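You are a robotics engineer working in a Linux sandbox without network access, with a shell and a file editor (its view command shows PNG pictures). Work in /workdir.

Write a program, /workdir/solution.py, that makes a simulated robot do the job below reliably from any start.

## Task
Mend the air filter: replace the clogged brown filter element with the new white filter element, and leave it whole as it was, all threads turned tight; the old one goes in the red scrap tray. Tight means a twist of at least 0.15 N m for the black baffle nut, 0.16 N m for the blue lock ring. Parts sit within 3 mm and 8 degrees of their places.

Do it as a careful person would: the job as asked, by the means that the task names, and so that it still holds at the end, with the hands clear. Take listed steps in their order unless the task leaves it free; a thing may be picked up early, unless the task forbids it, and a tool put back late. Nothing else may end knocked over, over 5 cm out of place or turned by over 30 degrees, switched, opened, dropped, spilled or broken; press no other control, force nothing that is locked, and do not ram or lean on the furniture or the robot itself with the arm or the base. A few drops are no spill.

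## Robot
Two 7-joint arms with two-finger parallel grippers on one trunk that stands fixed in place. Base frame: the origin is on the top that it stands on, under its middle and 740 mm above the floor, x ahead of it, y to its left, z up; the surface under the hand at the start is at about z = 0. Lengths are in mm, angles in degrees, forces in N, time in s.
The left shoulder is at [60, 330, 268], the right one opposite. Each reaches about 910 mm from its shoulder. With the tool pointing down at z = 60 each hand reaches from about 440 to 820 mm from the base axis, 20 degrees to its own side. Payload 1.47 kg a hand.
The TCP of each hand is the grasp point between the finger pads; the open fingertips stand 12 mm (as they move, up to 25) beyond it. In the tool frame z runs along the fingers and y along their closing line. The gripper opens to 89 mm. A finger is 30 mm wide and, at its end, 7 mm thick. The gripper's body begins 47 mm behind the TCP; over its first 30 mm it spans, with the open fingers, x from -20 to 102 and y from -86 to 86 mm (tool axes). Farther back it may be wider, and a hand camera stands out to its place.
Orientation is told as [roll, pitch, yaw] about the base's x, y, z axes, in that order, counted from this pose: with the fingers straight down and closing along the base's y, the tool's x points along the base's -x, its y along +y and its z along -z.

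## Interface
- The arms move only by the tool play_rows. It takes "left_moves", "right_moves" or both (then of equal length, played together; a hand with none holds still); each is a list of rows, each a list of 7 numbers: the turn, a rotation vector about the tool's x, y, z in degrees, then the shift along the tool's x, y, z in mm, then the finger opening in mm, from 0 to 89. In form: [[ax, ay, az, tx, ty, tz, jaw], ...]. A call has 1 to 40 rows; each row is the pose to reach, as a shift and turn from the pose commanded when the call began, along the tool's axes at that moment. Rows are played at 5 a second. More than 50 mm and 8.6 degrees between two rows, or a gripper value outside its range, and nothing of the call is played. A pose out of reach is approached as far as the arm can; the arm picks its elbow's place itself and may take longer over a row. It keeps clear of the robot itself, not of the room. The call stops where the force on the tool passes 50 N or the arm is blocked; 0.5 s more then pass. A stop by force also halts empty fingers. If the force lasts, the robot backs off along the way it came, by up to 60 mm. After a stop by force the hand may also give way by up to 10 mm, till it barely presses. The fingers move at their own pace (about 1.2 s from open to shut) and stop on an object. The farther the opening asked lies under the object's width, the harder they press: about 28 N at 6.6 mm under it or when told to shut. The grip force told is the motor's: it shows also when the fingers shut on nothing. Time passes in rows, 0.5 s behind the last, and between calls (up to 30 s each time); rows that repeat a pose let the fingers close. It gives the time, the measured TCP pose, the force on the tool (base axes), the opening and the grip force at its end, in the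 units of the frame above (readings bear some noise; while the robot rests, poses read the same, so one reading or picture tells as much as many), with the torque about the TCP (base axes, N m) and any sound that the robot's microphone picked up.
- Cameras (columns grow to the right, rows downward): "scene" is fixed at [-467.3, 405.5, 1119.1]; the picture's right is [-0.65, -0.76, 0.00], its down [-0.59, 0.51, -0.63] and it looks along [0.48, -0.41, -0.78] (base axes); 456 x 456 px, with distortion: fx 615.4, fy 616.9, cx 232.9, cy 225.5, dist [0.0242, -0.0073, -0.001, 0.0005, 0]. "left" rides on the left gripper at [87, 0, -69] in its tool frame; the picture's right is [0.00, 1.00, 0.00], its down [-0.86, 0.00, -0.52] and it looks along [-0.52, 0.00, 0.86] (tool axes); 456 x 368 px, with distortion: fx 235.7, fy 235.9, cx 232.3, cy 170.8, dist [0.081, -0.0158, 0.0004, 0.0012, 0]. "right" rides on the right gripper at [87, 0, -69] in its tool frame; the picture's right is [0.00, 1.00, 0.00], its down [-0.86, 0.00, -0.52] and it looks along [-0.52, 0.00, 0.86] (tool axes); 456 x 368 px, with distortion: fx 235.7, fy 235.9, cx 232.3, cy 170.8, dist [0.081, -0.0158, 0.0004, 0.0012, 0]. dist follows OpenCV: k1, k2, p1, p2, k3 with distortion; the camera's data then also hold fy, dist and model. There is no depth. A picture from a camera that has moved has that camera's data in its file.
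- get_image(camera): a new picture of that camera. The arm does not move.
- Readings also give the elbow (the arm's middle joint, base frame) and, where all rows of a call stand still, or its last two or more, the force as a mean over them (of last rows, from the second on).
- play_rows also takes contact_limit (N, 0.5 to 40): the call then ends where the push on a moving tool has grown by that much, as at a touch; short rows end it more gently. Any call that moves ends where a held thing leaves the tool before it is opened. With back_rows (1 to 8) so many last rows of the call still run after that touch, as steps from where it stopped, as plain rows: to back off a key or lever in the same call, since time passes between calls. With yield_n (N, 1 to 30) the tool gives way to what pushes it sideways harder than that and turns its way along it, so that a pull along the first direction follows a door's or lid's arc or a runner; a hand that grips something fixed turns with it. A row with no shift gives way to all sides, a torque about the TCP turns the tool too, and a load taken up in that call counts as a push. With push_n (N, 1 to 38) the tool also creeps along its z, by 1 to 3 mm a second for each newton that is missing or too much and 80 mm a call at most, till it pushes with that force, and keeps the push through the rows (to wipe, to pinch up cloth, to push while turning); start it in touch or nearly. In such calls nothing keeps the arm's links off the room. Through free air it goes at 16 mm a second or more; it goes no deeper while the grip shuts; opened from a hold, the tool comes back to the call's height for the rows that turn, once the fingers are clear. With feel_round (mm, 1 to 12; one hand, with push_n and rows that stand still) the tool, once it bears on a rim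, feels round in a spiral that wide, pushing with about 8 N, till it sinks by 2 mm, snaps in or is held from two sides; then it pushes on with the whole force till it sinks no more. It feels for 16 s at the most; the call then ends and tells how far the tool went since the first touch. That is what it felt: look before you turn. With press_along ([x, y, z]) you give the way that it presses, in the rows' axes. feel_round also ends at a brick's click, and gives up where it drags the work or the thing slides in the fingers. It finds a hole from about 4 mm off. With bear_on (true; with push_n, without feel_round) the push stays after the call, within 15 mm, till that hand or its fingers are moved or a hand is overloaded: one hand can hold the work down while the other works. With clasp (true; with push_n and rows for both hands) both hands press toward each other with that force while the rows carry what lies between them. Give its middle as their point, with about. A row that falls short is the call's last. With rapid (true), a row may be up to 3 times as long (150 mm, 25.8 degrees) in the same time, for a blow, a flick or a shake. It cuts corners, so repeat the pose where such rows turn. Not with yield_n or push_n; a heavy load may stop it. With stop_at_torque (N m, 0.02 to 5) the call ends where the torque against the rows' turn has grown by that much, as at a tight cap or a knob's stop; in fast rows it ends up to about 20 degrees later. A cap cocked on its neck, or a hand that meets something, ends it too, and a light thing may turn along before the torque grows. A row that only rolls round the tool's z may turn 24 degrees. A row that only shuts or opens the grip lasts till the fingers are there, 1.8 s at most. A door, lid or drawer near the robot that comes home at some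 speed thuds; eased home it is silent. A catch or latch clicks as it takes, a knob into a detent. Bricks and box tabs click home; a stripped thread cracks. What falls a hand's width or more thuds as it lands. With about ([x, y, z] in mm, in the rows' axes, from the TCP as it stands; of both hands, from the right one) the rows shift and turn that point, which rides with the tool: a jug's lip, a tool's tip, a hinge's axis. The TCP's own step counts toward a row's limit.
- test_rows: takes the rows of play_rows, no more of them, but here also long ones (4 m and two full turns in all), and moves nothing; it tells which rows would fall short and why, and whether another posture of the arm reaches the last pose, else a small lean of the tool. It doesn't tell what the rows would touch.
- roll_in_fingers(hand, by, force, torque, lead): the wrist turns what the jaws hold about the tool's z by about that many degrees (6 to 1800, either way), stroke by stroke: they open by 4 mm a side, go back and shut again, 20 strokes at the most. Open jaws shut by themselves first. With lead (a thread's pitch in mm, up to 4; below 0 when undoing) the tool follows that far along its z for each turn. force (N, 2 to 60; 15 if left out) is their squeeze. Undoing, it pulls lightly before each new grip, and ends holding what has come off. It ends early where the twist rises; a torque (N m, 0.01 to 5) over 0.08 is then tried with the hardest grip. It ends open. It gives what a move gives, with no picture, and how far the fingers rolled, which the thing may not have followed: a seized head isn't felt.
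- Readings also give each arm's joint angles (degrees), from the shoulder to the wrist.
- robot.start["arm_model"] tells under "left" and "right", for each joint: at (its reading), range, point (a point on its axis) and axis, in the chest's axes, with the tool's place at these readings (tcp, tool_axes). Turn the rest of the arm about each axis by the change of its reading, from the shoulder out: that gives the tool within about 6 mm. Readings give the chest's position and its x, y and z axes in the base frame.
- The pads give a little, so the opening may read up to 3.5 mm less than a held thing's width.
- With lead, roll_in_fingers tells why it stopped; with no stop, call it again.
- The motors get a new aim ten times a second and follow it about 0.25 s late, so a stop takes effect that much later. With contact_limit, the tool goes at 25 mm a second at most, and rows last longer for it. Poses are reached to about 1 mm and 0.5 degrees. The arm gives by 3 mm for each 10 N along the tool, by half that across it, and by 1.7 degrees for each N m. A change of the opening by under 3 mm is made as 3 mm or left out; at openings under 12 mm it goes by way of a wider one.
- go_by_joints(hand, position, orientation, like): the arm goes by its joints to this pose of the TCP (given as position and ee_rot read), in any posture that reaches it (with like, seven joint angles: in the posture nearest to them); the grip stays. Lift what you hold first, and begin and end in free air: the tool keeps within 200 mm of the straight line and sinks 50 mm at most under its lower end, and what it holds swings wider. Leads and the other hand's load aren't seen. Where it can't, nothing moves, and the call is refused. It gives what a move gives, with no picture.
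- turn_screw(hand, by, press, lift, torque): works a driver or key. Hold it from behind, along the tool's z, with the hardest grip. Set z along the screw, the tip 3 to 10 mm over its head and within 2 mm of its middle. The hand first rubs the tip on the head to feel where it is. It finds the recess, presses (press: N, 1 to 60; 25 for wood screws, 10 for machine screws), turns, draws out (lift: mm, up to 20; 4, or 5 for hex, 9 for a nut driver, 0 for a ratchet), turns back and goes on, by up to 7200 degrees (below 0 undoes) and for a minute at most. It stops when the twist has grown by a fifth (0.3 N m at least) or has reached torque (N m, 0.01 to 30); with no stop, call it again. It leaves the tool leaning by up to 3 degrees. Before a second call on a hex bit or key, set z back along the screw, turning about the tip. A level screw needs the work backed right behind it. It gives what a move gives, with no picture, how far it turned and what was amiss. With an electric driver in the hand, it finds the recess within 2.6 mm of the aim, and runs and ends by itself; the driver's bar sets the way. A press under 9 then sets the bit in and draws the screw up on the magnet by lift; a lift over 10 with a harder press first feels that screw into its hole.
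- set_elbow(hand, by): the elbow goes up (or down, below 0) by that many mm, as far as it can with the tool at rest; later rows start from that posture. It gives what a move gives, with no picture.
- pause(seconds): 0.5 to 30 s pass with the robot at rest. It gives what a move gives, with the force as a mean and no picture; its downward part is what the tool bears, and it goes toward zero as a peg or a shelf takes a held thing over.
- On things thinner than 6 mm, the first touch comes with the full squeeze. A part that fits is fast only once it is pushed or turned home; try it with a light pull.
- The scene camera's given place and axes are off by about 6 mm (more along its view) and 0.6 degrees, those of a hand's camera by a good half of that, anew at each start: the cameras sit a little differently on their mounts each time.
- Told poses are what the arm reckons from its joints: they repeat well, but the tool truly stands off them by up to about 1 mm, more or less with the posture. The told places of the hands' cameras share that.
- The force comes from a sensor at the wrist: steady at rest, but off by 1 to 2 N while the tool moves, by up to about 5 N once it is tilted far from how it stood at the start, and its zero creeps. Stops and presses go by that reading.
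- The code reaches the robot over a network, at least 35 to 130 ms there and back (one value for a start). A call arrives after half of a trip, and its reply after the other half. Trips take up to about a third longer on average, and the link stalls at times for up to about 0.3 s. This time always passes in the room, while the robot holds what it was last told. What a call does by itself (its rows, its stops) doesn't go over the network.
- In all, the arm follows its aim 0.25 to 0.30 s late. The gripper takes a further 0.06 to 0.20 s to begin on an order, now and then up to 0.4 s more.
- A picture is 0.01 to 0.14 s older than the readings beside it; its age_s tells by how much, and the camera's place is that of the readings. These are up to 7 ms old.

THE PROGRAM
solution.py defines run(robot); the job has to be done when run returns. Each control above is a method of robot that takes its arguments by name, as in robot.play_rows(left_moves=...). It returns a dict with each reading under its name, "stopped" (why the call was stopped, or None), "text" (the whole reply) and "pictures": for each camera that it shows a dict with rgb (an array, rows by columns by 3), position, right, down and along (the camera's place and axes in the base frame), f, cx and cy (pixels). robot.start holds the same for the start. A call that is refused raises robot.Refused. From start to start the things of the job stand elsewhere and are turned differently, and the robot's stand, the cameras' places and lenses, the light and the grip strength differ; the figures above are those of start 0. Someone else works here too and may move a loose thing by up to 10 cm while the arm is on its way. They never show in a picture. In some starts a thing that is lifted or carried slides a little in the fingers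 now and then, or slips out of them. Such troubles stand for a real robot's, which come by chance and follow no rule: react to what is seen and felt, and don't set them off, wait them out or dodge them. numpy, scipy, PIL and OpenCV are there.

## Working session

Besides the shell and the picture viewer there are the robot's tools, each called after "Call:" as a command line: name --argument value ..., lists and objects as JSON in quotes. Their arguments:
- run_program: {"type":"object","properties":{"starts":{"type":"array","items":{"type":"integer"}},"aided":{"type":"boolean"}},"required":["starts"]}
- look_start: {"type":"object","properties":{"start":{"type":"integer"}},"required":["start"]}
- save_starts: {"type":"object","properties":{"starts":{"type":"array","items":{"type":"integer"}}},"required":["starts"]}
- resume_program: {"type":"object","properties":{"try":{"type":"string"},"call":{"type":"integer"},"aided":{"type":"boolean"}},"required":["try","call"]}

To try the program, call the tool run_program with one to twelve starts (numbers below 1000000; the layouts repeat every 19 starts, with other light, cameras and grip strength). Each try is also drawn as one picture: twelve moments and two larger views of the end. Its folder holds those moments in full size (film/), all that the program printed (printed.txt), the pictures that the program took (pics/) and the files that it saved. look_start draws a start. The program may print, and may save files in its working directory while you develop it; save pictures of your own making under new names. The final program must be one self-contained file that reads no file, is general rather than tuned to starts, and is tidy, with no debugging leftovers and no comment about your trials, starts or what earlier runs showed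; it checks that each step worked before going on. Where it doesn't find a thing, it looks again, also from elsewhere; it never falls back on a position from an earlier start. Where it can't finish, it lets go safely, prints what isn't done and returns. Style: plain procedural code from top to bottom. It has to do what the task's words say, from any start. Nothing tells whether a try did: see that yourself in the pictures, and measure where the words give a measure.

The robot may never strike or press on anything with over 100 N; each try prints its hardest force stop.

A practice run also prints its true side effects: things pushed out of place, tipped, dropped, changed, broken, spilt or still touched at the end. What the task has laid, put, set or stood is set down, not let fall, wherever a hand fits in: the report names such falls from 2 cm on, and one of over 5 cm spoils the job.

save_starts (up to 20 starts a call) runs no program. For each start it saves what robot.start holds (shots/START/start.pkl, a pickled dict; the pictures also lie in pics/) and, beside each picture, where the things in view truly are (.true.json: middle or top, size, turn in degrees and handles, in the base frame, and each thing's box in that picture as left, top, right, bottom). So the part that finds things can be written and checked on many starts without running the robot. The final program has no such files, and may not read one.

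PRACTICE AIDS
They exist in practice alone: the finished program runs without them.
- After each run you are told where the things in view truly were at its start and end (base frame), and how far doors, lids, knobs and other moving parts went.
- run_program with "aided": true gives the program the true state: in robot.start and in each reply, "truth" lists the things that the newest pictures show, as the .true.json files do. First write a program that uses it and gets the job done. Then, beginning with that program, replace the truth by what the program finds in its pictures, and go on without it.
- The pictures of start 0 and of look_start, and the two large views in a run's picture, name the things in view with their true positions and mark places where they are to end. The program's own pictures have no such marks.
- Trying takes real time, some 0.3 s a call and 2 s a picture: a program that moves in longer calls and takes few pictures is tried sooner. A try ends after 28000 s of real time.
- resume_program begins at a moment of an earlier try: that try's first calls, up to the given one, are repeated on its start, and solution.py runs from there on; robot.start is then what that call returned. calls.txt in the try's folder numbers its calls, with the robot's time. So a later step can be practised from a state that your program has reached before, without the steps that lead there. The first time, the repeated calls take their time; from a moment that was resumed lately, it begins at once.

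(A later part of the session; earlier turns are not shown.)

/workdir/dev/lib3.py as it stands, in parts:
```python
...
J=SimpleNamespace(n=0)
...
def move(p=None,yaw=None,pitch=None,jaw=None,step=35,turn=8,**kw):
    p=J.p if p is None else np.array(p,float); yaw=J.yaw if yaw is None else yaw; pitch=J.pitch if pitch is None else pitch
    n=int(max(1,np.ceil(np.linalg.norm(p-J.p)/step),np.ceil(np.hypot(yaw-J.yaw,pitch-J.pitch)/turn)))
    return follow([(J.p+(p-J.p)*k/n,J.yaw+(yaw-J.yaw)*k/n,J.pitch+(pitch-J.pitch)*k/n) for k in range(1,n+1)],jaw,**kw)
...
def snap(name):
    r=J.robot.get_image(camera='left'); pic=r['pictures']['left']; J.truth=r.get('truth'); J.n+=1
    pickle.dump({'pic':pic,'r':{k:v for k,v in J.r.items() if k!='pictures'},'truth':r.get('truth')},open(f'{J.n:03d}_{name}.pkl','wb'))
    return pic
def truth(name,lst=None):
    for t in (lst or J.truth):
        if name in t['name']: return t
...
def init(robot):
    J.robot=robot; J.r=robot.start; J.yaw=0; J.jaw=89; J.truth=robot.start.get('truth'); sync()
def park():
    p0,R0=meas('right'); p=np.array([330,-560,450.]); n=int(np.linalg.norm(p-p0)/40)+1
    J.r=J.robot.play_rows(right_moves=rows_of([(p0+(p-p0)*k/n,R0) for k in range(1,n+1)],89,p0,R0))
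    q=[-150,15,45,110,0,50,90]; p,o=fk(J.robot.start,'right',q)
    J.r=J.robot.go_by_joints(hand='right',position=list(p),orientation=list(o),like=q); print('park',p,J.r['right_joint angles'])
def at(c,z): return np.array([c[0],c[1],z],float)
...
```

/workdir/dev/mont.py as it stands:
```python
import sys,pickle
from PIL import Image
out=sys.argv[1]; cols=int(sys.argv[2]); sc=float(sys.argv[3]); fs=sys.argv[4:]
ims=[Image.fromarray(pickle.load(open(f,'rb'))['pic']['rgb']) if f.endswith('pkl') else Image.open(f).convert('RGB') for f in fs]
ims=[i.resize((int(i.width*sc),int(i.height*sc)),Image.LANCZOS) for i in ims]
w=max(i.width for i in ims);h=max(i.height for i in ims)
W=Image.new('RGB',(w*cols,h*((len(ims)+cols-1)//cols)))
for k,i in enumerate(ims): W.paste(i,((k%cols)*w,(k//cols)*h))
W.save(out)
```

```bash
cd /workdir; cat runs/021_start3/printed.txt | cut -c1-200
```

```text
put guard t 120.4 p [400.8, 199.2, 51.0] [0.1, 0.2, -135.1] F [-0.1, 0.4, 0.6] T [-0.04, 0.0, 0.0] w 44.8 27.8 stopped in row 10 (left hand): the force on the tool changed by as much as was asked; the
   TRUTH guard [[401.0, 199.0, 29.0], -90.0, 0, [0.0, 58.0]]
bowl t 135.3 p [189.9, -170.4, 115.1] [0.1, 0.2, -135.0] F [0.0, 0.2, 0.3] T [-0.03, -0.01, 0.0] w 38.1 27.5  
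bowl (0, 0) t 148.6 p [190.1, -170.2, 115.0] [0.1, 0.2, -135.0] F [-0.1, 0.4, 0.6] T [-0.02, 0.01, 0.0] w 38.1 27.3 True 
   TRUTH bowl [[191.0, -170.0, 95.0], -90.0, 0, [52.0, 138.0]]
bowl (1, 0) t 161.0 p [191.2, -169.3, 121.9] [0.2, 0.2, -135.0] F [-0.1, 0.2, 0.3] T [-0.04, -0.05, 0.0] w 38.1 26.3 True 
   TRUTH bowl [[191.0, -169.0, 102.0], -90.0, 0, [59.0, 145.0]]
bowl (-1, 0) t 174.2 p [189.5, -171.2, 115.2] [-0.3, 0.1, -135.0] F [-0.1, 0.2, 0.4] T [-0.05, -0.06, 0.01] w 38.1 26.9 True 
   TRUTH bowl [[190.0, -171.0, 95.0], -90.0, 0, [52.0, 138.0]]
bowl (1.5, 0) t 187.5 p [190.5, -169.4, 115.2] [0.1, -0.3, -135.1] F [-1.0, -0.3, 0.4] T [-0.04, 0.03, 0.02] w 38.1 27.7 True 
   TRUTH bowl [[191.0, -169.0, 95.0], -90.0, 1, [52.0, 138.0]]
bowl (-1.5, 0) t 200.8 p [189.4, -171.1, 115.2] [0.0, 0.0, -135.2] F [0.2, 0.4, 0.8] T [-0.02, -0.02, 0.02] w 38.1 27.2 True 
   TRUTH bowl [[190.0, -171.0, 95.0], -90.0, 0, [52.0, 138.0]]
bowl (2, 0) t 213.9 p [190.6, -169.4, 115.3] [-0.1, -0.3, -135.2] F [-0.9, -0.4, 0.8] T [-0.04, 0.0, 0.01] w 38.1 27.3 True 
   TRUTH bowl [[191.0, -169.0, 95.0], -90.0, 1, [52.0, 138.0]]
bowl (0, 2) t 222.0 p [191.4, -171.3, 164.2] [0.0, 0.2, -135.2] F [0.0, 0.4, -0.4] T [-0.05, 0.02, 0.01] w 38.1 26.8 True 
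   TRUTH bowl [[192.0, -171.0, 144.0], -90.0, 0, [101.0, 187.0]]
bowl (3, 0) t 228.4 p [192.0, -168.4, 164.1] [0.1, -0.2, -135.2] F [-1.0, -0.5, 0.3] T [-0.07, -0.01, 0.0] w 38.1 27.0 True 
   TRUTH bowl [[192.0, -168.0, 144.0], -90.0, 1, [101.0, 187.0]]
put bowl t 236.8 p [280.2, -9.2, 63.1] [0.0, 0.0, -134.9] F [-0.3, 0.2, 0.6] T [0.0, -0.04, 0.01] w 38.1 27.2 stopped in row 10 (left hand): the force on the tool changed by as much as was asked; the 
   TRUTH bowl [[280.0, -9.0, 43.0], -90.0, 0, [0.0, 86.0]]
nut t 350.0 p [190.2, -170.1, 120.1] [-0.2, 0.2, -90.1] F [-0.1, 0.4, 0.2] T [-0.06, 0.02, 0.01] w 29.6 27.7  
   TRUTH nut [[191.0, -170.0, 131.0], 47.0, 0, [123.0, 138.0]]
nut (0, 0) t 359.9 p [189.8, -170.0, 120.6] [-0.2, 0.2, -134.9] F [0.0, -0.1, 0.1] T [-0.05, 0.02, 0.03] w 29.6 27.3 True 
   TRUTH nut [[190.0, -170.0, 101.0], 47.0, 0, [94.0, 108.0]]
nut (1, 0) t 367.4 p [189.8, -169.9, 120.6] [0.1, 0.1, -135.3] F [0.0, -0.3, 0.2] T [-0.04, 0.03, 0.04] w 29.6 27.5 True 
   TRUTH nut [[190.0, -170.0, 101.0], 46.0, 0, [94.0, 108.0]]
nut (-1, 0) t 374.8 p [189.6, -170.6, 123.7] [0.1, 0.1, -135.4] F [0.3, 0.6, 0.2] T [-0.02, 0.0, 0.02] w 29.6 27.2 True 
   TRUTH nut [[190.0, -171.0, 105.0], 46.0, 0, [97.0, 112.0]]
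nut (1.5, 0) t 382.8 p [190.2, -169.5, 120.9] [0.1, 0.1, -135.4] F [-0.3, -0.2, 0.6] T [-0.03, 0.06, 0.03] w 29.6 27.1 True 
   TRUTH nut [[190.0, -170.0, 101.0], 46.0, 0, [94.0, 108.0]]
nut (-1.5, 0) t 390.1 p [189.6, -170.8, 124.6] [0.1, 0.1, -135.4] F [0.5, 0.8, 0.3] T [-0.02, 0.03, 0.02] w 29.6 27.5 True 
   TRUTH nut [[190.0, -171.0, 105.0], 46.0, 0, [98.0, 112.0]]
nut (2, 0) t 397.6 p [190.4, -169.6, 121.2] [-0.2, -0.3, -135.5] F [-0.3, -2.9, -1.6] T [-0.07, -0.02, 0.03] w 29.6 26.9 True 
   TRUTH nut [[190.0, -170.0, 101.0], 46.0, 0, [94.0, 108.0]]
nut (0, 2) t 404.8 p [191.4, -171.8, 126.0] [-0.2, -0.1, -135.2] F [0.1, 0.1, 0.3] T [0.0, 0.01, 0.02] w 29.6 26.9 True 
   TRUTH nut [[191.0, -172.0, 106.0], 46.0, 0, [99.0, 114.0]]
nut (3, 0) t 411.8 p [190.7, -168.4, 124.6] [0.3, 0.0, -135.2] F [-0.3, -0.6, 0.2] T [-0.08, 0.06, 0.01] w 29.6 27.6 True 
   TRUTH nut [[190.0, -169.0, 105.0], 46.0, 1, [97.0, 112.0]]
put nut t 420.7 p [200.6, 30.8, 27.3] [-0.2, -0.1, -135.3] F [0.2, 0.4, 0.1] T [-0.05, 0.01, 0.02] w 29.6 27.1 stopped in row 9 (left hand): the force on the tool changed by as much as was asked; the 
   TRUTH nut [[200.0, 30.0, 7.0], 46.0, 0, [0.0, 15.0]]
old t 433.7 p [190.1, -169.5, 95.5] [0.1, 0.0, -135.2] F [0.1, 0.4, 0.1] T [-0.06, 0.01, 0.02] w 24.8 24.5  
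brown (0, 0) t 445.7 p [189.6, -169.9, 95.4] [0.2, 0.0, -135.2] F [0.0, 0.2, 0.6] T [-0.04, -0.03, 0.01] w 24.8 24.0 True 
   TRUTH brown [[189.0, -170.0, 70.0], -90.0, 0, [52.0, 88.0]]
brown (1, 0) t 457.8 p [190.7, -169.6, 95.6] [-0.3, -0.1, -135.2] F [0.0, 0.3, 0.4] T [-0.07, -0.02, 0.02] w 24.8 24.1 True 
   TRUTH brown [[191.0, -170.0, 70.0], -90.0, 1, [52.0, 88.0]]
brown (-1, 0) t 469.7 p [189.4, -170.1, 95.4] [0.2, 0.0, -135.2] F [0.0, 0.1, 0.5] T [-0.05, -0.05, 0.02] w 24.4 23.9 True 
   TRUTH brown [[189.0, -171.0, 70.0], -90.0, 0, [52.0, 88.0]]
brown (1.5, 0) t 481.9 p [190.8, -169.2, 95.4] [0.2, 0.0, -135.2] F [-0.1, 0.4, 0.7] T [-0.1, -0.01, 0.02] w 24.4 23.8 True 
   TRUTH brown [[191.0, -170.0, 70.0], -91.0, 0, [52.0, 88.0]]
brown (-1.5, 0) t 493.2 p [189.4, -171.1, 101.6] [-0.3, 0.0, -135.2] F [0.6, 1.5, 0.3] T [0.02, -0.05, 0.01] w 24.4 23.9 True 
   TRUTH brown [[189.0, -171.0, 76.0], -91.0, 1, [58.0, 95.0]]
brown (2, 0) t 504.7 p [190.7, -169.1, 97.6] [0.2, 0.0, -135.2] F [-0.5, -1.3, -0.4] T [-0.08, 0.01, 0.02] w 24.4 23.4 True 
   TRUTH brown [[191.0, -169.0, 72.0], -91.0, 0, [54.0, 90.0]]
brown (0, 2) t 515.7 p [191.5, -171.1, 102.1] [-0.3, -0.1, -135.1] F [-0.4, 0.7, 0.2] T [-0.04, -0.01, 0.02] w 24.4 23.8 True 
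   TRUTH brown [[191.0, -171.0, 77.0], -91.0, 1, [59.0, 95.0]]
brown (3, 0) t 526.8 p [191.1, -169.0, 100.9] [0.1, -0.1, -135.2] F [-2.0, -0.9, -1.0] T [-0.13, 0.11, 0.02] w 24.4 24.2 True 
   TRUTH brown [[191.0, -169.0, 75.0], -92.0, 1, [57.0, 94.0]]
```

```bash
cd /workdir; ls runs/019_start3/*.pkl runs/021_start3/*.pkl | grep -v -e trial -e screw | tr '\n' ' '; python dev/mont.py /tmp/m.png 4 1 runs/019_start3/*{guardhover,guardup}.pkl runs/021_start3/*{guardover,guardleft,bowlhover,bowlup,bowlover,bowlleft,nuthover,nutup,nutover,nutleft,oldhover,oldup}.pkl runs/019_start3/*survey?.pkl
```

```text
runs/019_start3/001_survey0.pkl runs/019_start3/002_survey1.pkl runs/019_start3/003_ringover.pkl runs/019_start3/004_ringloose.pkl runs/019_start3/005_guardhover.pkl runs/019_start3/006_guardgrip.pkl runs/019_start3/007_guardup.pkl runs/019_start3/016_in.pkl runs/019_start3/026_done.pkl runs/021_start3/001_guardover.pkl runs/021_start3/002_guardleft.pkl runs/021_start3/003_bowlhover.pkl runs/021_start3/004_bowlgrip.pkl runs/021_start3/005_bowlup.pkl runs/021_start3/014_bowlover.pkl runs/021_start3/015_bowlleft.pkl runs/021_start3/016_nuthover.pkl runs/021_start3/017_nutup.pkl runs/021_start3/026_nutover.pkl runs/021_start3/027_nutleft.pkl runs/021_start3/028_oldhover.pkl runs/021_start3/029_oldup.pkl 
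```

View /tmp/m.png

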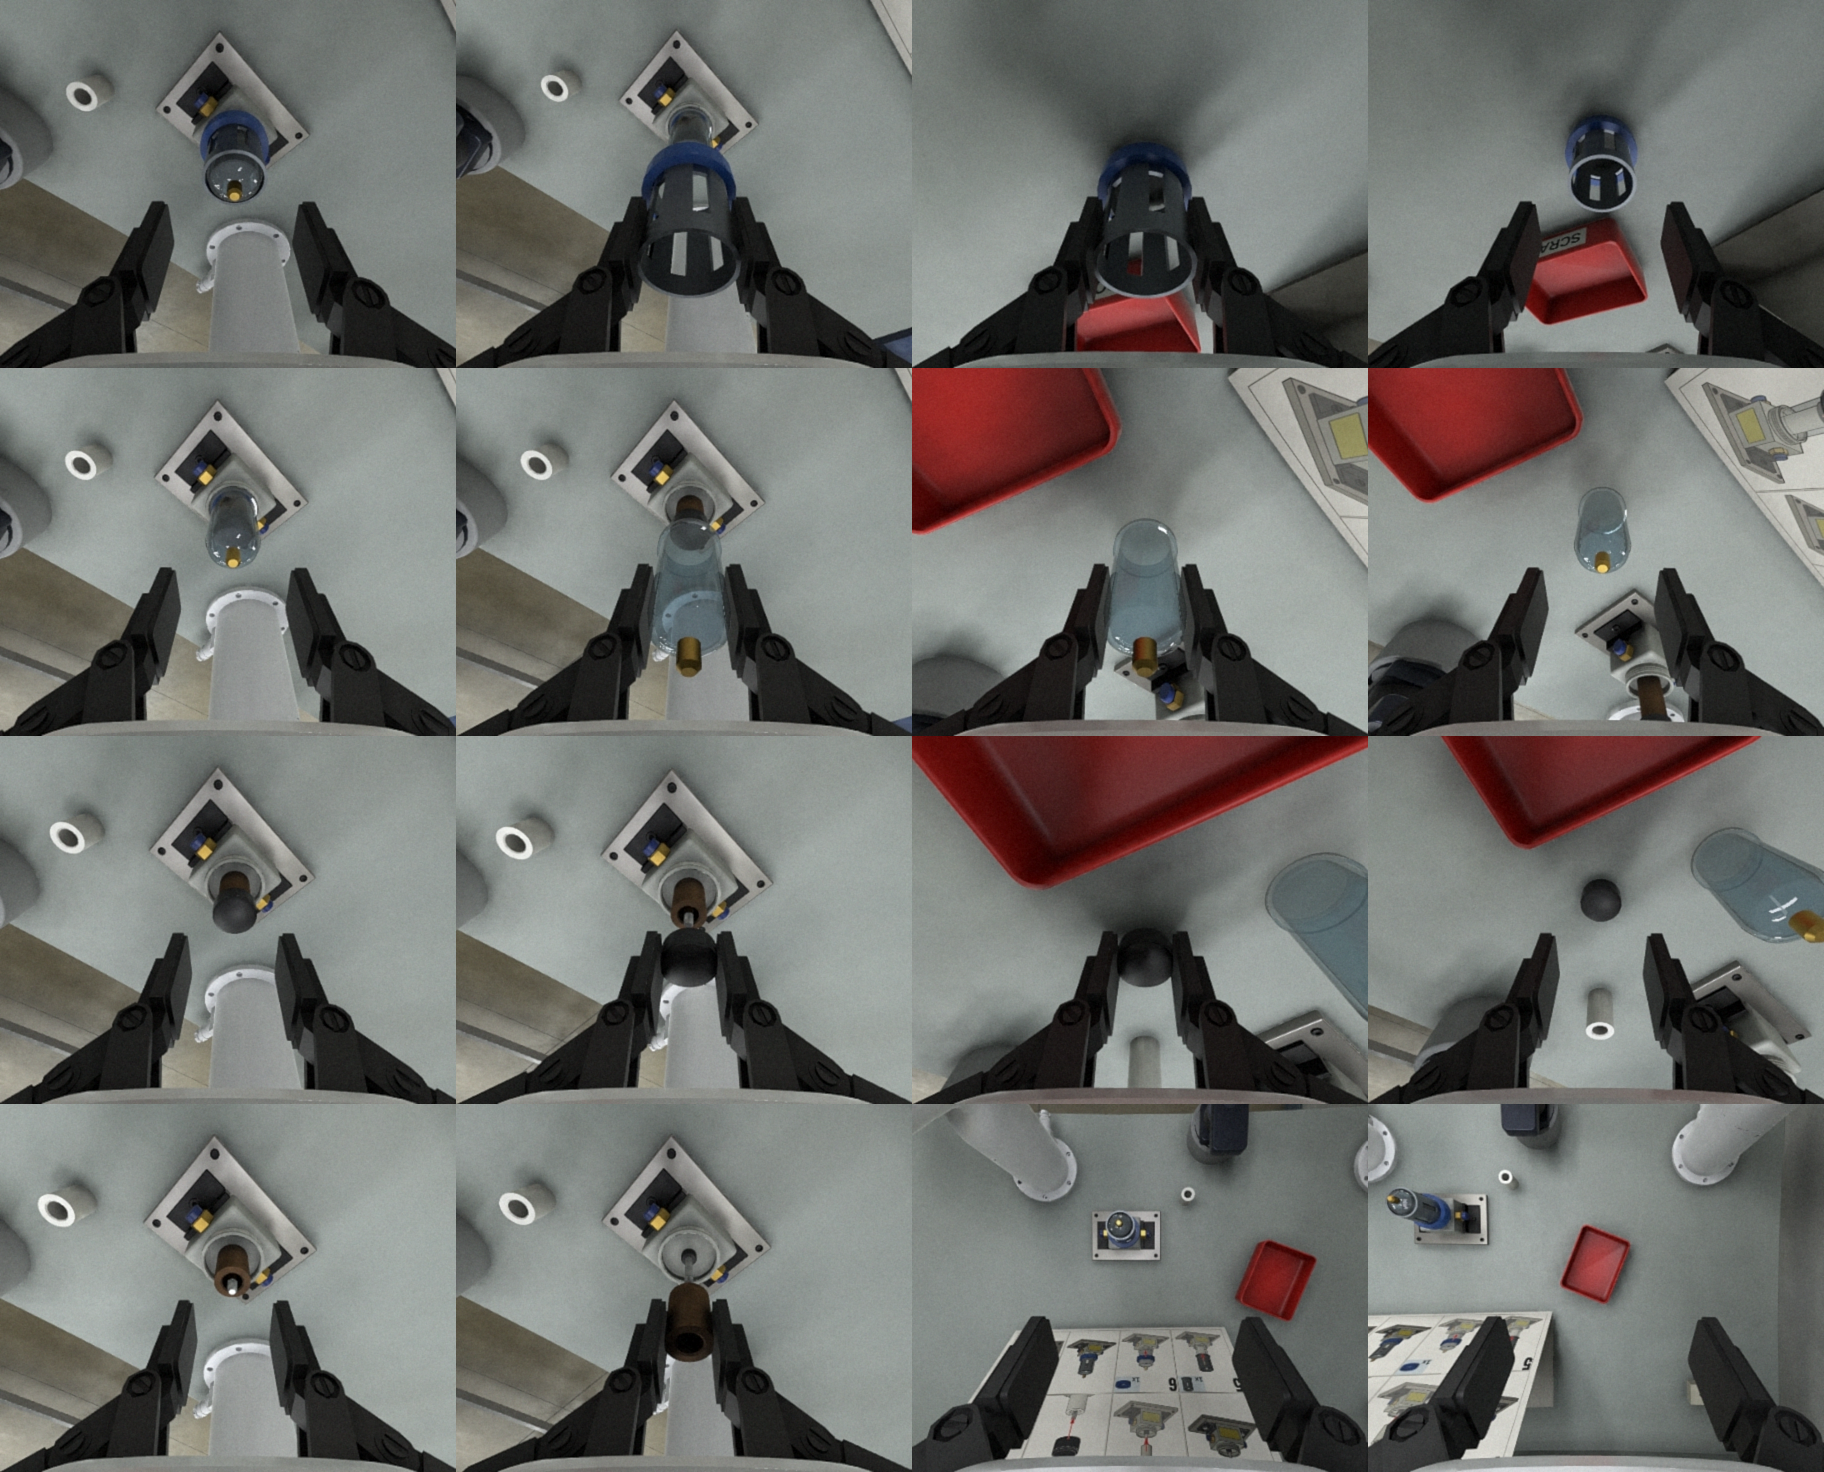

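```bash
cd /workdir; cat > dev/e18.py <<'E'
def run(robot):
    init(robot); c=at(truth('ring')['centre'],0); park()
    move(at(J.p,max(J.p[2],380))); move([300,-130,380],0,30); snap('survey0'); move([330,130,380],0,30); snap('survey1'); move([440,130,380],0,30); snap('survey2')
    move(at(c,230)+[40,0,0],0,30); snap('cal0')
    move(at(c,185)+[40,0,0],60,30); snap('cal1')
    move(at(c,230)+[40,40,0],100,0); snap('cal2')
    move(at(c,200)+[0,0,0],180,0); snap('cal3')
    move(at(c,170),225,0); snap('cal4')
    move(at(c,200),270,0); snap('cal5')
E
cat dev/lib3.py dev/e18.py > solution.py; python dev/mont.py /tmp/m.png 2 2 runs/003_start0/side0.pkl runs/003_start0/side1.pkl
```

```text
(no output)
```

Call:
run_program --starts '[19,20,21,22,23,24,25,26,27,28]' --aided true

```text
start 19: the program ran to its end; ended at 25 s after 21 calls; force stops 0; side effects: none; picture: runs/022_start19/film.png
truly, at the start (base frame, mm): new white filter element middle [247.0, -98.0, 18.0], turned -4.0 degrees; clear filter bowl middle [140.0, -120.0, 95.0], turned -90.0 degrees; grey bowl guard middle [140.0, -120.0, 90.0], turned -90.0 degrees; black baffle nut middle [140.0, -120.0, 95.0], turned -90.0 degrees; blue lock ring middle [140.0, -120.0, 61.0], turned -90.0 degrees; scrap top [144.0, 73.0, 4.0], turned -132.0 degrees; leaflet middle [420.0, -219.0, 133.0], turned -89.0 degrees; red scrap tray middle [144.0, 73.0, 18.0], turned -132.0 degrees
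truly, at the end (base frame, mm): new white filter element middle [247.0, -98.0, 18.0], turned -4.0 degrees; clear filter bowl middle [140.0, -120.0, 95.0], turned -90.0 degrees; grey bowl guard middle [140.0, -120.0, 90.0], turned -90.0 degrees; black baffle nut middle [140.0, -120.0, 95.0], turned -90.0 degrees; blue lock ring middle [140.0, -120.0, 61.0], turned -90.0 degrees; clogged brown filter element middle [140.0, -120.0, 70.0], turned -90.0 degrees; scrap top [144.0, 73.0, 4.0], turned -132.0 degrees; red scrap tray middle [144.0, 73.0, 18.0], turned -132.0 degrees; leaflet middle [420.0, -219.0, 133.0], turned -89.0 degrees
park [ -82.3  -866.55  207.37] [-144.7, 14.0, 39.1, 109.8, 2.5, 50.2, 88.4]
!! t 10.9 p [393.4, 133.2, 380.7] [0.2, 30.2, 0.1] F [-0.1, 0.3, 0.1] T [-0.05, -0.02, 0.02] w 88.7 0.0 stopped in row 4 (left hand): the arm was blocked (hand on something outside); the commanded pose is now the m the left wrist leant on something, up to 31 N / hardest press of base, trunk or arm so far: 31 N / stops so far: 1
.. t 14.0 p [179.0, -120.0, 230.2] [-0.1, 30.1, -0.2] F [0.1, 0.3, -0.2] T [-0.04, 0.03, 0.02] w 88.7 0.1  hardest press of base, trunk or arm so far: 31 N / stops so far: 1
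.. t 16.2 p [180.3, -119.6, 185.5] [0.2, 29.8, 60.1] F [-0.2, 0.3, -0.1] T [-0.03, -0.02, 0.01] w 88.7 0.1  hardest press of base, trunk or arm so far: 31 N / stops so far: 1
.. t 18.3 p [179.6, -79.5, 231.0] [-0.2, 0.0, 99.9] F [-0.1, 0.2, 0.1] T [-0.04, -0.01, -0.01] w 88.7 0.0  hardest press of base, trunk or arm so far: 31 N / stops so far: 1
.. t 20.9 p [139.7, -119.7, 200.3] [-0.2, -0.2, 179.9] F [-0.1, 0.1, 0.1] T [-0.03, -0.01, -0.01] w 88.7 0.0  hardest press of base, trunk or arm so far: 31 N / stops so far: 1
.. t 22.8 p [140.0, -119.5, 169.8] [-0.2, -0.2, -135.2] F [0.0, 0.1, 0.0] T [-0.02, 0.0, 0.0] w 88.7 0.1  hardest press of base, trunk or arm so far: 31 N / stops so far: 1
.. t 24.6 p [139.7, -119.6, 200.3] [-0.1, 0.2, -89.8] F [0.0, 0.3, -0.4] T [-0.04, 0.01, 0.0] w 88.7 0.1  hardest press of base, trunk or arm so far: 31 N / stops so far: 1

start 20: the program ran to its end; ended at 29 s after 21 calls; force stops 0; side effects: none; picture: runs/022_start20/film.png
truly, at the start (base frame, mm): new white filter element middle [121.0, -110.0, 18.0], turned -116.0 degrees; clear filter bowl middle [190.0, -170.0, 95.0], turned -90.0 degrees; grey bowl guard middle [190.0, -170.0, 90.0], turned -90.0 degrees; black baffle nut middle [190.0, -170.0, 95.0], turned -90.0 degrees; blue lock ring middle [190.0, -170.0, 61.0], turned -90.0 degrees; clogged brown filter element middle [190.0, -170.0, 70.0], turned -90.0 degrees; leaflet middle [429.0, -246.0, 133.0], turned -75.0 degrees; red scrap tray middle [305.0, 233.0, 18.0], turned -92.0 degrees
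truly, at the end (base frame, mm): new white filter element middle [121.0, -110.0, 18.0], turned -116.0 degrees; clear filter bowl middle [190.0, -170.0, 95.0], turned -90.0 degrees; grey bowl guard middle [190.0, -170.0, 90.0], turned -90.0 degrees; black baffle nut middle [190.0, -170.0, 95.0], turned -90.0 degrees; blue lock ring middle [190.0, -170.0, 61.0], turned -90.0 degrees; clogged brown filter element middle [190.0, -170.0, 70.0], turned -90.0 degrees; leaflet middle [429.0, -246.0, 133.0], turned -75.0 degrees
park [ -82.09 -866.5   207.55] [-143.7, 13.5, 37.9, 110.1, 3.1, 49.9, 87.7]

start 21: the program ran to its end; ended at 29 s after 21 calls; force stops 1, the hardest at 50 N; side effects: none; picture: runs/022_start21/film.png
truly, at the start (base frame, mm): new white filter element middle [274.0, 62.0, 18.0], turned -33.0 degrees; clear filter bowl middle [140.0, -120.0, 95.0], turned -90.0 degrees; grey bowl guard middle [140.0, -120.0, 90.0], turned -90.0 degrees; black baffle nut middle [140.0, -120.0, 95.0], turned -90.0 degrees; blue lock ring middle [140.0, -120.0, 61.0], turned -90.0 degrees; scrap top [386.0, 202.0, 4.0], turned -121.0 degrees; leaflet middle [406.0, -256.0, 133.0], turned -75.0 degrees; red scrap tray middle [386.0, 202.0, 18.0], turned -121.0 degrees
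truly, at the end (base frame, mm): clear filter bowl middle [140.0, -120.0, 95.0], turned -90.0 degrees; grey bowl guard middle [140.0, -120.0, 90.0], turned -90.0 degrees; black baffle nut middle [140.0, -120.0, 95.0], turned -90.0 degrees; blue lock ring middle [140.0, -120.0, 61.0], turned -90.0 degrees; clogged brown filter element middle [140.0, -120.0, 70.0], turned -90.0 degrees; scrap top [386.0, 202.0, 4.0], turned -121.0 degrees; leaflet middle [406.0, -256.0, 133.0], turned -75.0 degrees; red scrap tray middle [386.0, 202.0, 18.0], turned -121.0 degrees
park [ -82.27 -866.2   207.42] [-144.9, 13.7, 39.1, 110.0, 2.9, 50.1, 87.9]
!! t 14.9 p [405.4, 130.9, 381.7] [0.0, 30.3, -0.2] F [0.1, -0.4, 0.0] T [0.05, 0.03, -0.03] w 88.9 0.1 stopped in row 4 (left hand): the force on the tool passed its limit at 50 N (the readings are from after the  the left wrist leant on something, up to 48 N / hardest press of base, trunk or arm so far: 36 N / stops so far: 1, the hardest at 50 N
.. t 17.8 p [182.0, -121.3, 228.5] [0.0, 29.8, -0.2] F [0.1, -0.2, 0.0] T [0.02, 0.03, -0.02] w 88.9 0.2  the left wrist leant on something, up to 28 N / hardest press of base, trunk or arm so far: 36 N / stops so far: 1, the hardest at 50 N
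.. t 20.1 p [182.7, -120.4, 183.2] [0.0, 29.8, 60.2] F [0.7, 0.5, 0.2] T [-0.08, 0.1, -0.02] w 88.9 0.1  hardest press of base, trunk or arm so far: 36 N / stops so far: 1, the hardest at 50 N
.. t 22.1 p [182.0, -80.0, 227.6] [-0.4, 0.1, 100.1] F [0.2, 0.1, 0.0] T [-0.01, 0.03, -0.01] w 88.9 0.2  hardest press of base, trunk or arm so far: 36 N / stops so far: 1, the hardest at 50 N
.. t 24.8 p [142.0, -120.9, 197.6] [-0.3, 0.1, -179.8] F [-0.1, 0.2, -0.1] T [-0.03, -0.02, 0.0] w 88.9 0.2  hardest press of base, trunk or arm so far: 36 N / stops so far: 1, the hardest at 50 N
.. t 26.7 p [142.7, -120.9, 167.9] [-0.1, 0.3, -134.8] F [-0.3, 0.2, -0.1] T [-0.04, -0.04, 0.0] w 88.9 0.1  hardest press of base, trunk or arm so far: 36 N / stops so far: 1, the hardest at 50 N
.. t 28.6 p [142.5, -120.8, 197.9] [0.2, -0.1, -89.8] F [0.4, -0.1, -0.1] T [0.01, 0.05, 0.0] w 88.9 0.0  hardest press of base, trunk or arm so far: 36 N / stops so far: 1, the hardest at 50 N

start 22: the program ran to its end; ended at 25 s after 21 calls; force stops 0; side effects: none; picture: runs/022_start22/film.png
truly, at the start (base frame, mm): new white filter element middle [117.0, -51.0, 18.0], turned -118.0 degrees; clear filter bowl middle [190.0, -170.0, 95.0], turned -90.0 degrees; grey bowl guard middle [190.0, -170.0, 90.0], turned -90.0 degrees; black baffle nut middle [190.0, -170.0, 95.0], turned -90.0 degrees; blue lock ring middle [190.0, -170.0, 61.0], turned -90.0 degrees; scrap top [279.0, 116.0, 4.0], turned 158.0 degrees; leaflet middle [474.0, -180.0, 133.0], turned -89.0 degrees; red scrap tray middle [279.0, 116.0, 18.0], turned 158.0 degrees
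truly, at the end (base frame, mm): new white filter element middle [117.0, -51.0, 18.0], turned -118.0 degrees; clear filter bowl middle [190.0, -170.0, 95.0], turned -90.0 degrees; grey bowl guard middle [190.0, -170.0, 90.0], turned -90.0 degrees; black baffle nut middle [190.0, -170.0, 95.0], turned -90.0 degrees; blue lock ring middle [190.0, -170.0, 61.0], turned -90.0 degrees; clogged brown filter element middle [190.0, -170.0, 70.0], turned -90.0 degrees; leaflet middle [474.0, -180.0, 133.0], turned -89.0 degrees; red scrap tray middle [279.0, 116.0, 18.0], turned 158.0 degrees
park [ -82.19 -866.7   207.65] [-145.0, 13.8, 39.4, 110.1, 2.5, 50.0, 88.4]

start 23: the program ran to its end; ended at 30 s after 21 calls; force stops 0; side effects: none; picture: runs/022_start23/film.png
truly, at the start (base frame, mm): new white filter element middle [228.0, -177.0, 18.0], turned -44.0 degrees; clear filter bowl middle [140.0, -120.0, 95.0], turned -90.0 degrees; grey bowl guard middle [140.0, -120.0, 90.0], turned -90.0 degrees; black baffle nut middle [140.0, -120.0, 95.0], turned -90.0 degrees; blue lock ring middle [140.0, -120.0, 61.0], turned -90.0 degrees; clogged brown filter element middle [140.0, -120.0, 70.0], turned -90.0 degrees; scrap top [419.0, 114.0, 4.0], turned -69.0 degrees; leaflet middle [411.0, -233.0, 133.0], turned -103.0 degrees; red scrap tray middle [419.0, 114.0, 18.0], turned -69.0 degrees
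truly, at the end (base frame, mm): new white filter element middle [228.0, -177.0, 18.0], turned -44.0 degrees; clear filter bowl middle [140.0, -120.0, 95.0], turned -90.0 degrees; grey bowl guard middle [140.0, -120.0, 90.0], turned -90.0 degrees; black baffle nut middle [140.0, -120.0, 95.0], turned -90.0 degrees; blue lock ring middle [140.0, -120.0, 61.0], turned -90.0 degrees; clogged brown filter element middle [140.0, -120.0, 70.0], turned -90.0 degrees; leaflet middle [411.0, -233.0, 133.0], turned -103.0 degrees; red scrap tray middle [419.0, 114.0, 18.0], turned -69.0 degrees
park [ -81.86 -866.77  207.55] [-144.8, 14.2, 39.3, 109.7, 2.4, 50.3, 88.6]
!! t 15.7 p [393.0, 134.2, 381.6] [0.3, 30.5, -0.1] F [0.0, -0.7, -0.3] T [0.07, 0.03, -0.04] w 88.9 0.1 stopped in row 4 (left hand): the arm was blocked (hand on something outside); the commanded pose is now the m the left wrist leant on something, up to 61 N / hardest press of base, trunk or arm so far: 55 N / stops so far: 1
.. t 18.7 p [179.3, -120.0, 229.5] [0.1, 30.2, 0.1] F [-0.2, -0.6, -0.1] T [0.07, -0.02, -0.02] w 88.9 0.1  hardest press of base, trunk or arm so far: 55 N / stops so far: 1
.. t 21.1 p [179.6, -119.7, 184.9] [-0.1, 30.0, 60.0] F [-0.4, -0.4, 0.1] T [0.06, -0.08, 0.04] w 88.9 0.0  hardest press of base, trunk or arm so far: 55 N / stops so far: 1
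.. t 23.3 p [180.1, -79.7, 230.7] [-0.2, 0.1, 100.2] F [0.0, -0.1, 0.2] T [0.02, -0.01, 0.01] w 88.9 0.0  hardest press of base, trunk or arm so far: 55 N / stops so far: 1
.. t 26.1 p [139.1, -119.9, 199.4] [-0.3, 0.1, -180.0] F [0.0, 0.0, 0.1] T [0.0, 0.0, 0.01] w 88.9 0.0  hardest press of base, trunk or arm so far: 55 N / stops so far: 1
.. t 28.1 p [139.6, -119.8, 169.7] [0.0, 0.2, -135.1] F [0.0, -0.1, 0.1] T [0.01, -0.01, 0.02] w 88.9 0.2  hardest press of base, trunk or arm so far: 55 N / stops so far: 1
.. t 30.1 p [140.1, -120.0, 200.1] [0.1, -0.1, -89.7] F [-0.1, -0.2, 0.2] T [0.03, -0.01, 0.02] w 88.9 0.0  hardest press of base, trunk or arm so far: 55 N / stops so far: 1

start 24: the program ran to its end; ended at 27 s after 21 calls; force stops 0; side effects: none; picture: runs/022_start24/film.png
truly, at the start (base frame, mm): new white filter element middle [102.0, -40.0, 18.0], turned -137.0 degrees; clear filter bowl middle [140.0, -170.0, 95.0], turned -90.0 degrees; grey bowl guard middle [140.0, -170.0, 90.0], turned -90.0 degrees; black baffle nut middle [140.0, -170.0, 95.0], turned -90.0 degrees; blue lock ring middle [140.0, -170.0, 61.0], turned -90.0 degrees; scrap top [288.0, -123.0, 4.0], turned 88.0 degrees; leaflet middle [479.0, -188.0, 133.0], turned -95.0 degrees; red scrap tray middle [288.0, -123.0, 18.0], turned 88.0 degrees
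truly, at the end (base frame, mm): new white filter element middle [102.0, -40.0, 18.0], turned -137.0 degrees; clear filter bowl middle [140.0, -170.0, 95.0], turned -90.0 degrees; grey bowl guard middle [140.0, -170.0, 90.0], turned -90.0 degrees; black baffle nut middle [140.0, -170.0, 95.0], turned -90.0 degrees; blue lock ring middle [140.0, -170.0, 61.0], turned -90.0 degrees; clogged brown filter element middle [140.0, -170.0, 70.0], turned -90.0 degrees; scrap top [288.0, -123.0, 4.0], turned 88.0 degrees; red scrap tray middle [288.0, -123.0, 18.0], turned 88.0 degrees; leaflet middle [479.0, -188.0, 133.0], turned -95.0 degrees
park [ -82.06 -866.44  207.27] [-144.5, 13.9, 38.9, 110.0, 2.7, 50.0, 88.2]
!! t 11.8 p [432.2, 130.6, 378.0] [0.0, 30.4, -0.1] F [-0.1, 0.0, 0.1] T [0.0, -0.03, 0.0] w 88.9 0.2 stopped in row 4 (left hand): the arm was blocked; the commanded pose is now the measured one the left wrist leant on something, up to 60 N / stops so far: 1
.. t 15.0 p [177.7, -170.1, 231.2] [0.2, 30.1, -0.2] F [-0.2, 0.1, 0.5] T [-0.02, -0.05, 0.01] w 88.9 0.0  the left wrist leant on something, up to 7 N / stops so far: 1
.. t 17.4 p [178.4, -169.6, 185.8] [0.2, 30.0, 59.9] F [-0.2, -0.1, 0.2] T [0.03, -0.04, 0.01] w 88.9 0.1  stops so far: 1
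.. t 19.6 p [179.0, -129.6, 231.2] [0.0, 0.3, 100.0] F [0.1, -0.2, 0.0] T [0.02, 0.0, -0.01] w 88.9 0.0  stops so far: 1
.. t 22.4 p [138.5, -169.6, 200.5] [0.0, -0.2, 180.0] F [-0.1, 0.0, 0.2] T [0.0, -0.02, 0.0] w 88.9 0.1  stops so far: 1
.. t 24.4 p [138.1, -169.2, 170.5] [-0.1, -0.1, -135.3] F [0.1, 0.0, 0.2] T [-0.01, 0.01, 0.0] w 88.9 0.0  stops so far: 1
.. t 26.4 p [138.3, -170.0, 201.1] [-0.1, -0.1, -90.1] F [-0.2, -0.1, -0.3] T [0.01, -0.03, 0.0] w 88.9 0.0  stops so far: 1

start 25: the program ran to its end; ended at 31 s after 21 calls; force stops 0; side effects: none; picture: runs/022_start25/film.png
truly, at the start (base frame, mm): new white filter element middle [180.0, 49.0, 18.0], turned 54.0 degrees; clear filter bowl middle [190.0, -70.0, 95.0], turned -90.0 degrees; grey bowl guard middle [190.0, -70.0, 90.0], turned -90.0 degrees; black baffle nut middle [190.0, -70.0, 95.0], turned -90.0 degrees; blue lock ring middle [190.0, -70.0, 61.0], turned -90.0 degrees; scrap top [339.0, 263.0, 4.0], turned -94.0 degrees; leaflet middle [453.0, -180.0, 133.0], turned -77.0 degrees; red scrap tray middle [339.0, 263.0, 18.0], turned -94.0 degrees; foam crash pad middle [530.0, 450.0, 10.0], turned -89.0 degrees
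truly, at the end (base frame, mm): new white filter element middle [180.0, 49.0, 18.0], turned 54.0 degrees; clear filter bowl middle [190.0, -70.0, 95.0], turned -90.0 degrees; grey bowl guard middle [190.0, -70.0, 90.0], turned -90.0 degrees; black baffle nut middle [190.0, -70.0, 95.0], turned -90.0 degrees; blue lock ring middle [190.0, -70.0, 61.0], turned -90.0 degrees; clogged brown filter element middle [190.0, -70.0, 70.0], turned -90.0 degrees; scrap top [339.0, 263.0, 4.0], turned -94.0 degrees; leaflet middle [453.0, -180.0, 133.0], turned -77.0 degrees; red scrap tray middle [339.0, 263.0, 18.0], turned -94.0 degrees
park [ -81.94 -866.71  207.29] [-144.7, 13.5, 39.0, 110.2, 3.0, 50.1, 88.1]

start 26: the program ran to its end; ended at 25 s after 21 calls; force stops 0; side effects: none; picture: runs/022_start26/film.png
truly, at the start (base frame, mm): new white filter element middle [174.0, -289.0, 18.0], turned -33.0 degrees; clear filter bowl middle [140.0, -170.0, 95.0], turned -90.0 degrees; grey bowl guard middle [140.0, -170.0, 90.0], turned -90.0 degrees; black baffle nut middle [140.0, -170.0, 95.0], turned -90.0 degrees; blue lock ring middle [140.0, -170.0, 61.0], turned -90.0 degrees; clogged brown filter element middle [140.0, -170.0, 70.0], turned -90.0 degrees; scrap top [212.0, 109.0, 4.0], turned -132.0 degrees; leaflet middle [396.0, -236.0, 133.0], turned -90.0 degrees; red scrap tray middle [212.0, 109.0, 18.0], turned -132.0 degrees
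truly, at the end (base frame, mm): new white filter element middle [174.0, -289.0, 18.0], turned -33.0 degrees; clear filter bowl middle [140.0, -170.0, 95.0], turned -90.0 degrees; grey bowl guard middle [140.0, -170.0, 90.0], turned -90.0 degrees; black baffle nut middle [140.0, -170.0, 95.0], turned -90.0 degrees; blue lock ring middle [140.0, -170.0, 61.0], turned -90.0 degrees; clogged brown filter element middle [140.0, -170.0, 70.0], turned -90.0 degrees; scrap top [212.0, 109.0, 4.0], turned -132.0 degrees; leaflet middle [396.0, -236.0, 133.0], turned -90.0 degrees; red scrap tray middle [212.0, 109.0, 18.0], turned -132.0 degrees
park [ -82.14 -866.7   207.47] [-145.0, 14.1, 39.6, 109.7, 2.1, 50.3, 88.4]
!! t 10.5 p [434.0, 129.1, 376.9] [-0.1, 30.5, -0.4] F [-0.5, 0.7, 0.0] T [-0.09, -0.06, 0.04] w 88.8 0.0 stopped in row 4 (left hand): the arm was blocked; the commanded pose is now the measured one the left wrist leant on something, up to 47 N / hardest press of base, trunk or arm so far: 36 N / stops so far: 1
.. t 13.6 p [179.4, -170.3, 230.4] [-0.1, 30.2, 0.0] F [-0.4, 0.6, 0.4] T [-0.08, -0.07, 0.04] w 88.8 0.1  hardest press of base, trunk or arm so far: 36 N / stops so far: 1
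.. t 15.9 p [179.6, -169.9, 186.1] [0.2, 30.3, 60.2] F [0.1, 0.4, 1.1] T [0.01, -0.03, 0.0] w 88.8 0.2  hardest press of base, trunk or arm so far: 36 N / stops so far: 1
.. t 18.0 p [180.0, -129.8, 231.0] [0.1, 0.0, 100.2] F [-0.1, 0.0, -0.2] T [0.0, -0.01, 0.0] w 88.8 0.1  hardest press of base, trunk or arm so far: 36 N / stops so far: 1
.. t 20.9 p [139.6, -169.9, 200.1] [0.1, 0.1, -180.0] F [-0.1, -0.1, -0.4] T [0.04, -0.01, -0.01] w 88.8 0.1  hardest press of base, trunk or arm so far: 36 N / stops so far: 1
.. t 22.9 p [139.7, -170.5, 170.2] [0.0, 0.1, -135.1] F [0.2, -0.3, 0.0] T [0.04, 0.02, 0.0] w 88.8 0.2  hardest press of base, trunk or arm so far: 36 N / stops so far: 1
.. t 24.8 p [139.4, -169.9, 200.5] [0.0, 0.0, -90.1] F [0.2, -0.1, 0.1] T [0.02, 0.03, 0.0] w 88.8 0.1  hardest press of base, trunk or arm so far: 36 N / stops so far: 1

start 27: the program ran to its end; ended at 24 s after 21 calls; force stops 0; side effects: none; picture: runs/022_start27/film.png
truly, at the start (base frame, mm): new white filter element middle [137.0, -54.0, 18.0], turned -65.0 degrees; clear filter bowl middle [140.0, -220.0, 95.0], turned -90.0 degrees; grey bowl guard middle [140.0, -220.0, 90.0], turned -90.0 degrees; black baffle nut middle [140.0, -220.0, 95.0], turned -90.0 degrees; blue lock ring middle [140.0, -220.0, 61.0], turned -90.0 degrees; clogged brown filter element middle [140.0, -220.0, 70.0], turned -90.0 degrees; scrap top [244.0, 218.0, 4.0], turned -134.0 degrees; leaflet middle [392.0, -267.0, 133.0], turned -79.0 degrees
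truly, at the end (base frame, mm): new white filter element middle [137.0, -54.0, 18.0], turned -65.0 degrees; clear filter bowl middle [140.0, -220.0, 95.0], turned -90.0 degrees; grey bowl guard middle [140.0, -220.0, 90.0], turned -90.0 degrees; black baffle nut middle [140.0, -220.0, 95.0], turned -90.0 degrees; blue lock ring middle [140.0, -220.0, 61.0], turned -90.0 degrees; clogged brown filter element middle [140.0, -220.0, 70.0], turned -90.0 degrees; scrap top [244.0, 218.0, 4.0], turned -134.0 degrees; leaflet middle [392.0, -267.0, 133.0], turned -79.0 degrees
park [ -81.86 -866.44  207.49] [-144.6, 13.7, 39.0, 110.1, 2.6, 50.0, 88.0]
!! t 10.1 p [434.2, 129.0, 377.8] [-0.2, 30.4, -0.5] F [-0.1, -0.1, -0.2] T [0.02, 0.0, 0.0] w 88.8 0.1 stopped in row 4 (left hand): the arm was blocked (hand on something outside); the commanded pose is now the m the left wrist leant on something, up to 56 N / stops so far: 1
.. t 13.5 p [179.4, -220.5, 229.5] [0.3, 29.9, -0.2] F [-0.2, 0.1, -0.6] T [-0.02, 0.01, 0.01] w 88.8 0.0  stops so far: 1
.. t 15.8 p [179.8, -220.5, 185.1] [-0.2, 30.2, 60.0] F [-0.3, -0.2, -0.4] T [-0.01, -0.02, 0.01] w 88.8 0.1  stops so far: 1
.. t 17.8 p [179.3, -179.4, 229.8] [-0.2, 0.1, 99.9] F [-0.2, 0.2, -0.1] T [-0.02, -0.03, -0.01] w 88.8 0.1  stops so far: 1
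!! t 19.7 p [158.4, -201.6, 214.6] [-0.2, 0.0, 142.3] F [0.1, 0.2, 0.0] T [-0.03, 0.0, 0.0] w 88.8 0.1  left hand out of reach, approached as far as the arm can: row 6 (row 6: the arm would meet the other arm; short by 4.0 mm and 6.0 degrees) / stops so far: 1
!! t 20.5 p [158.5, -201.4, 214.3] [-0.2, 0.0, 142.8] F [0.0, 0.0, 0.3] T [0.0, 0.02, 0.0] w 88.8 0.1  left hand out of reach, approached as far as the arm can: row 1 (row 1: the arm would meet the other arm; short by 4.0 mm and 7.0 degrees) / stops so far: 1
.. t 24.4 p [139.7, -220.2, 199.2] [-0.1, 0.0, -89.6] F [0.2, 0.1, 0.1] T [-0.01, 0.02, 0.0] w 88.8 0.0  stops so far: 1

start 28: the program ran to its end; ended at 24 s after 21 calls; force stops 0; side effects: none; picture: runs/022_start28/film.png
truly, at the start (base frame, mm): new white filter element middle [235.0, 55.0, 18.0], turned -58.0 degrees; clear filter bowl middle [190.0, -220.0, 95.0], turned -90.0 degrees; grey bowl guard middle [190.0, -220.0, 90.0], turned -90.0 degrees; black baffle nut middle [190.0, -220.0, 95.0], turned -90.0 degrees; blue lock ring middle [190.0, -220.0, 61.0], turned -90.0 degrees; scrap top [264.0, 210.0, 4.0], turned -75.0 degrees; leaflet middle [450.0, -301.0, 133.0], turned -94.0 degrees; red scrap tray middle [264.0, 210.0, 18.0], turned -75.0 degrees
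truly, at the end (base frame, mm): new white filter element middle [235.0, 55.0, 18.0], turned -58.0 degrees; clear filter bowl middle [190.0, -220.0, 95.0], turned -90.0 degrees; grey bowl guard middle [190.0, -220.0, 90.0], turned -90.0 degrees; black baffle nut middle [190.0, -220.0, 95.0], turned -90.0 degrees; blue lock ring middle [190.0, -220.0, 61.0], turned -90.0 degrees; clogged brown filter element middle [190.0, -220.0, 70.0], turned -90.0 degrees; leaflet middle [450.0, -301.0, 133.0], turned -94.0 degrees
park [ -82.18 -866.69  207.58] [-144.5, 14.1, 38.8, 109.6, 2.6, 50.4, 88.2]
```

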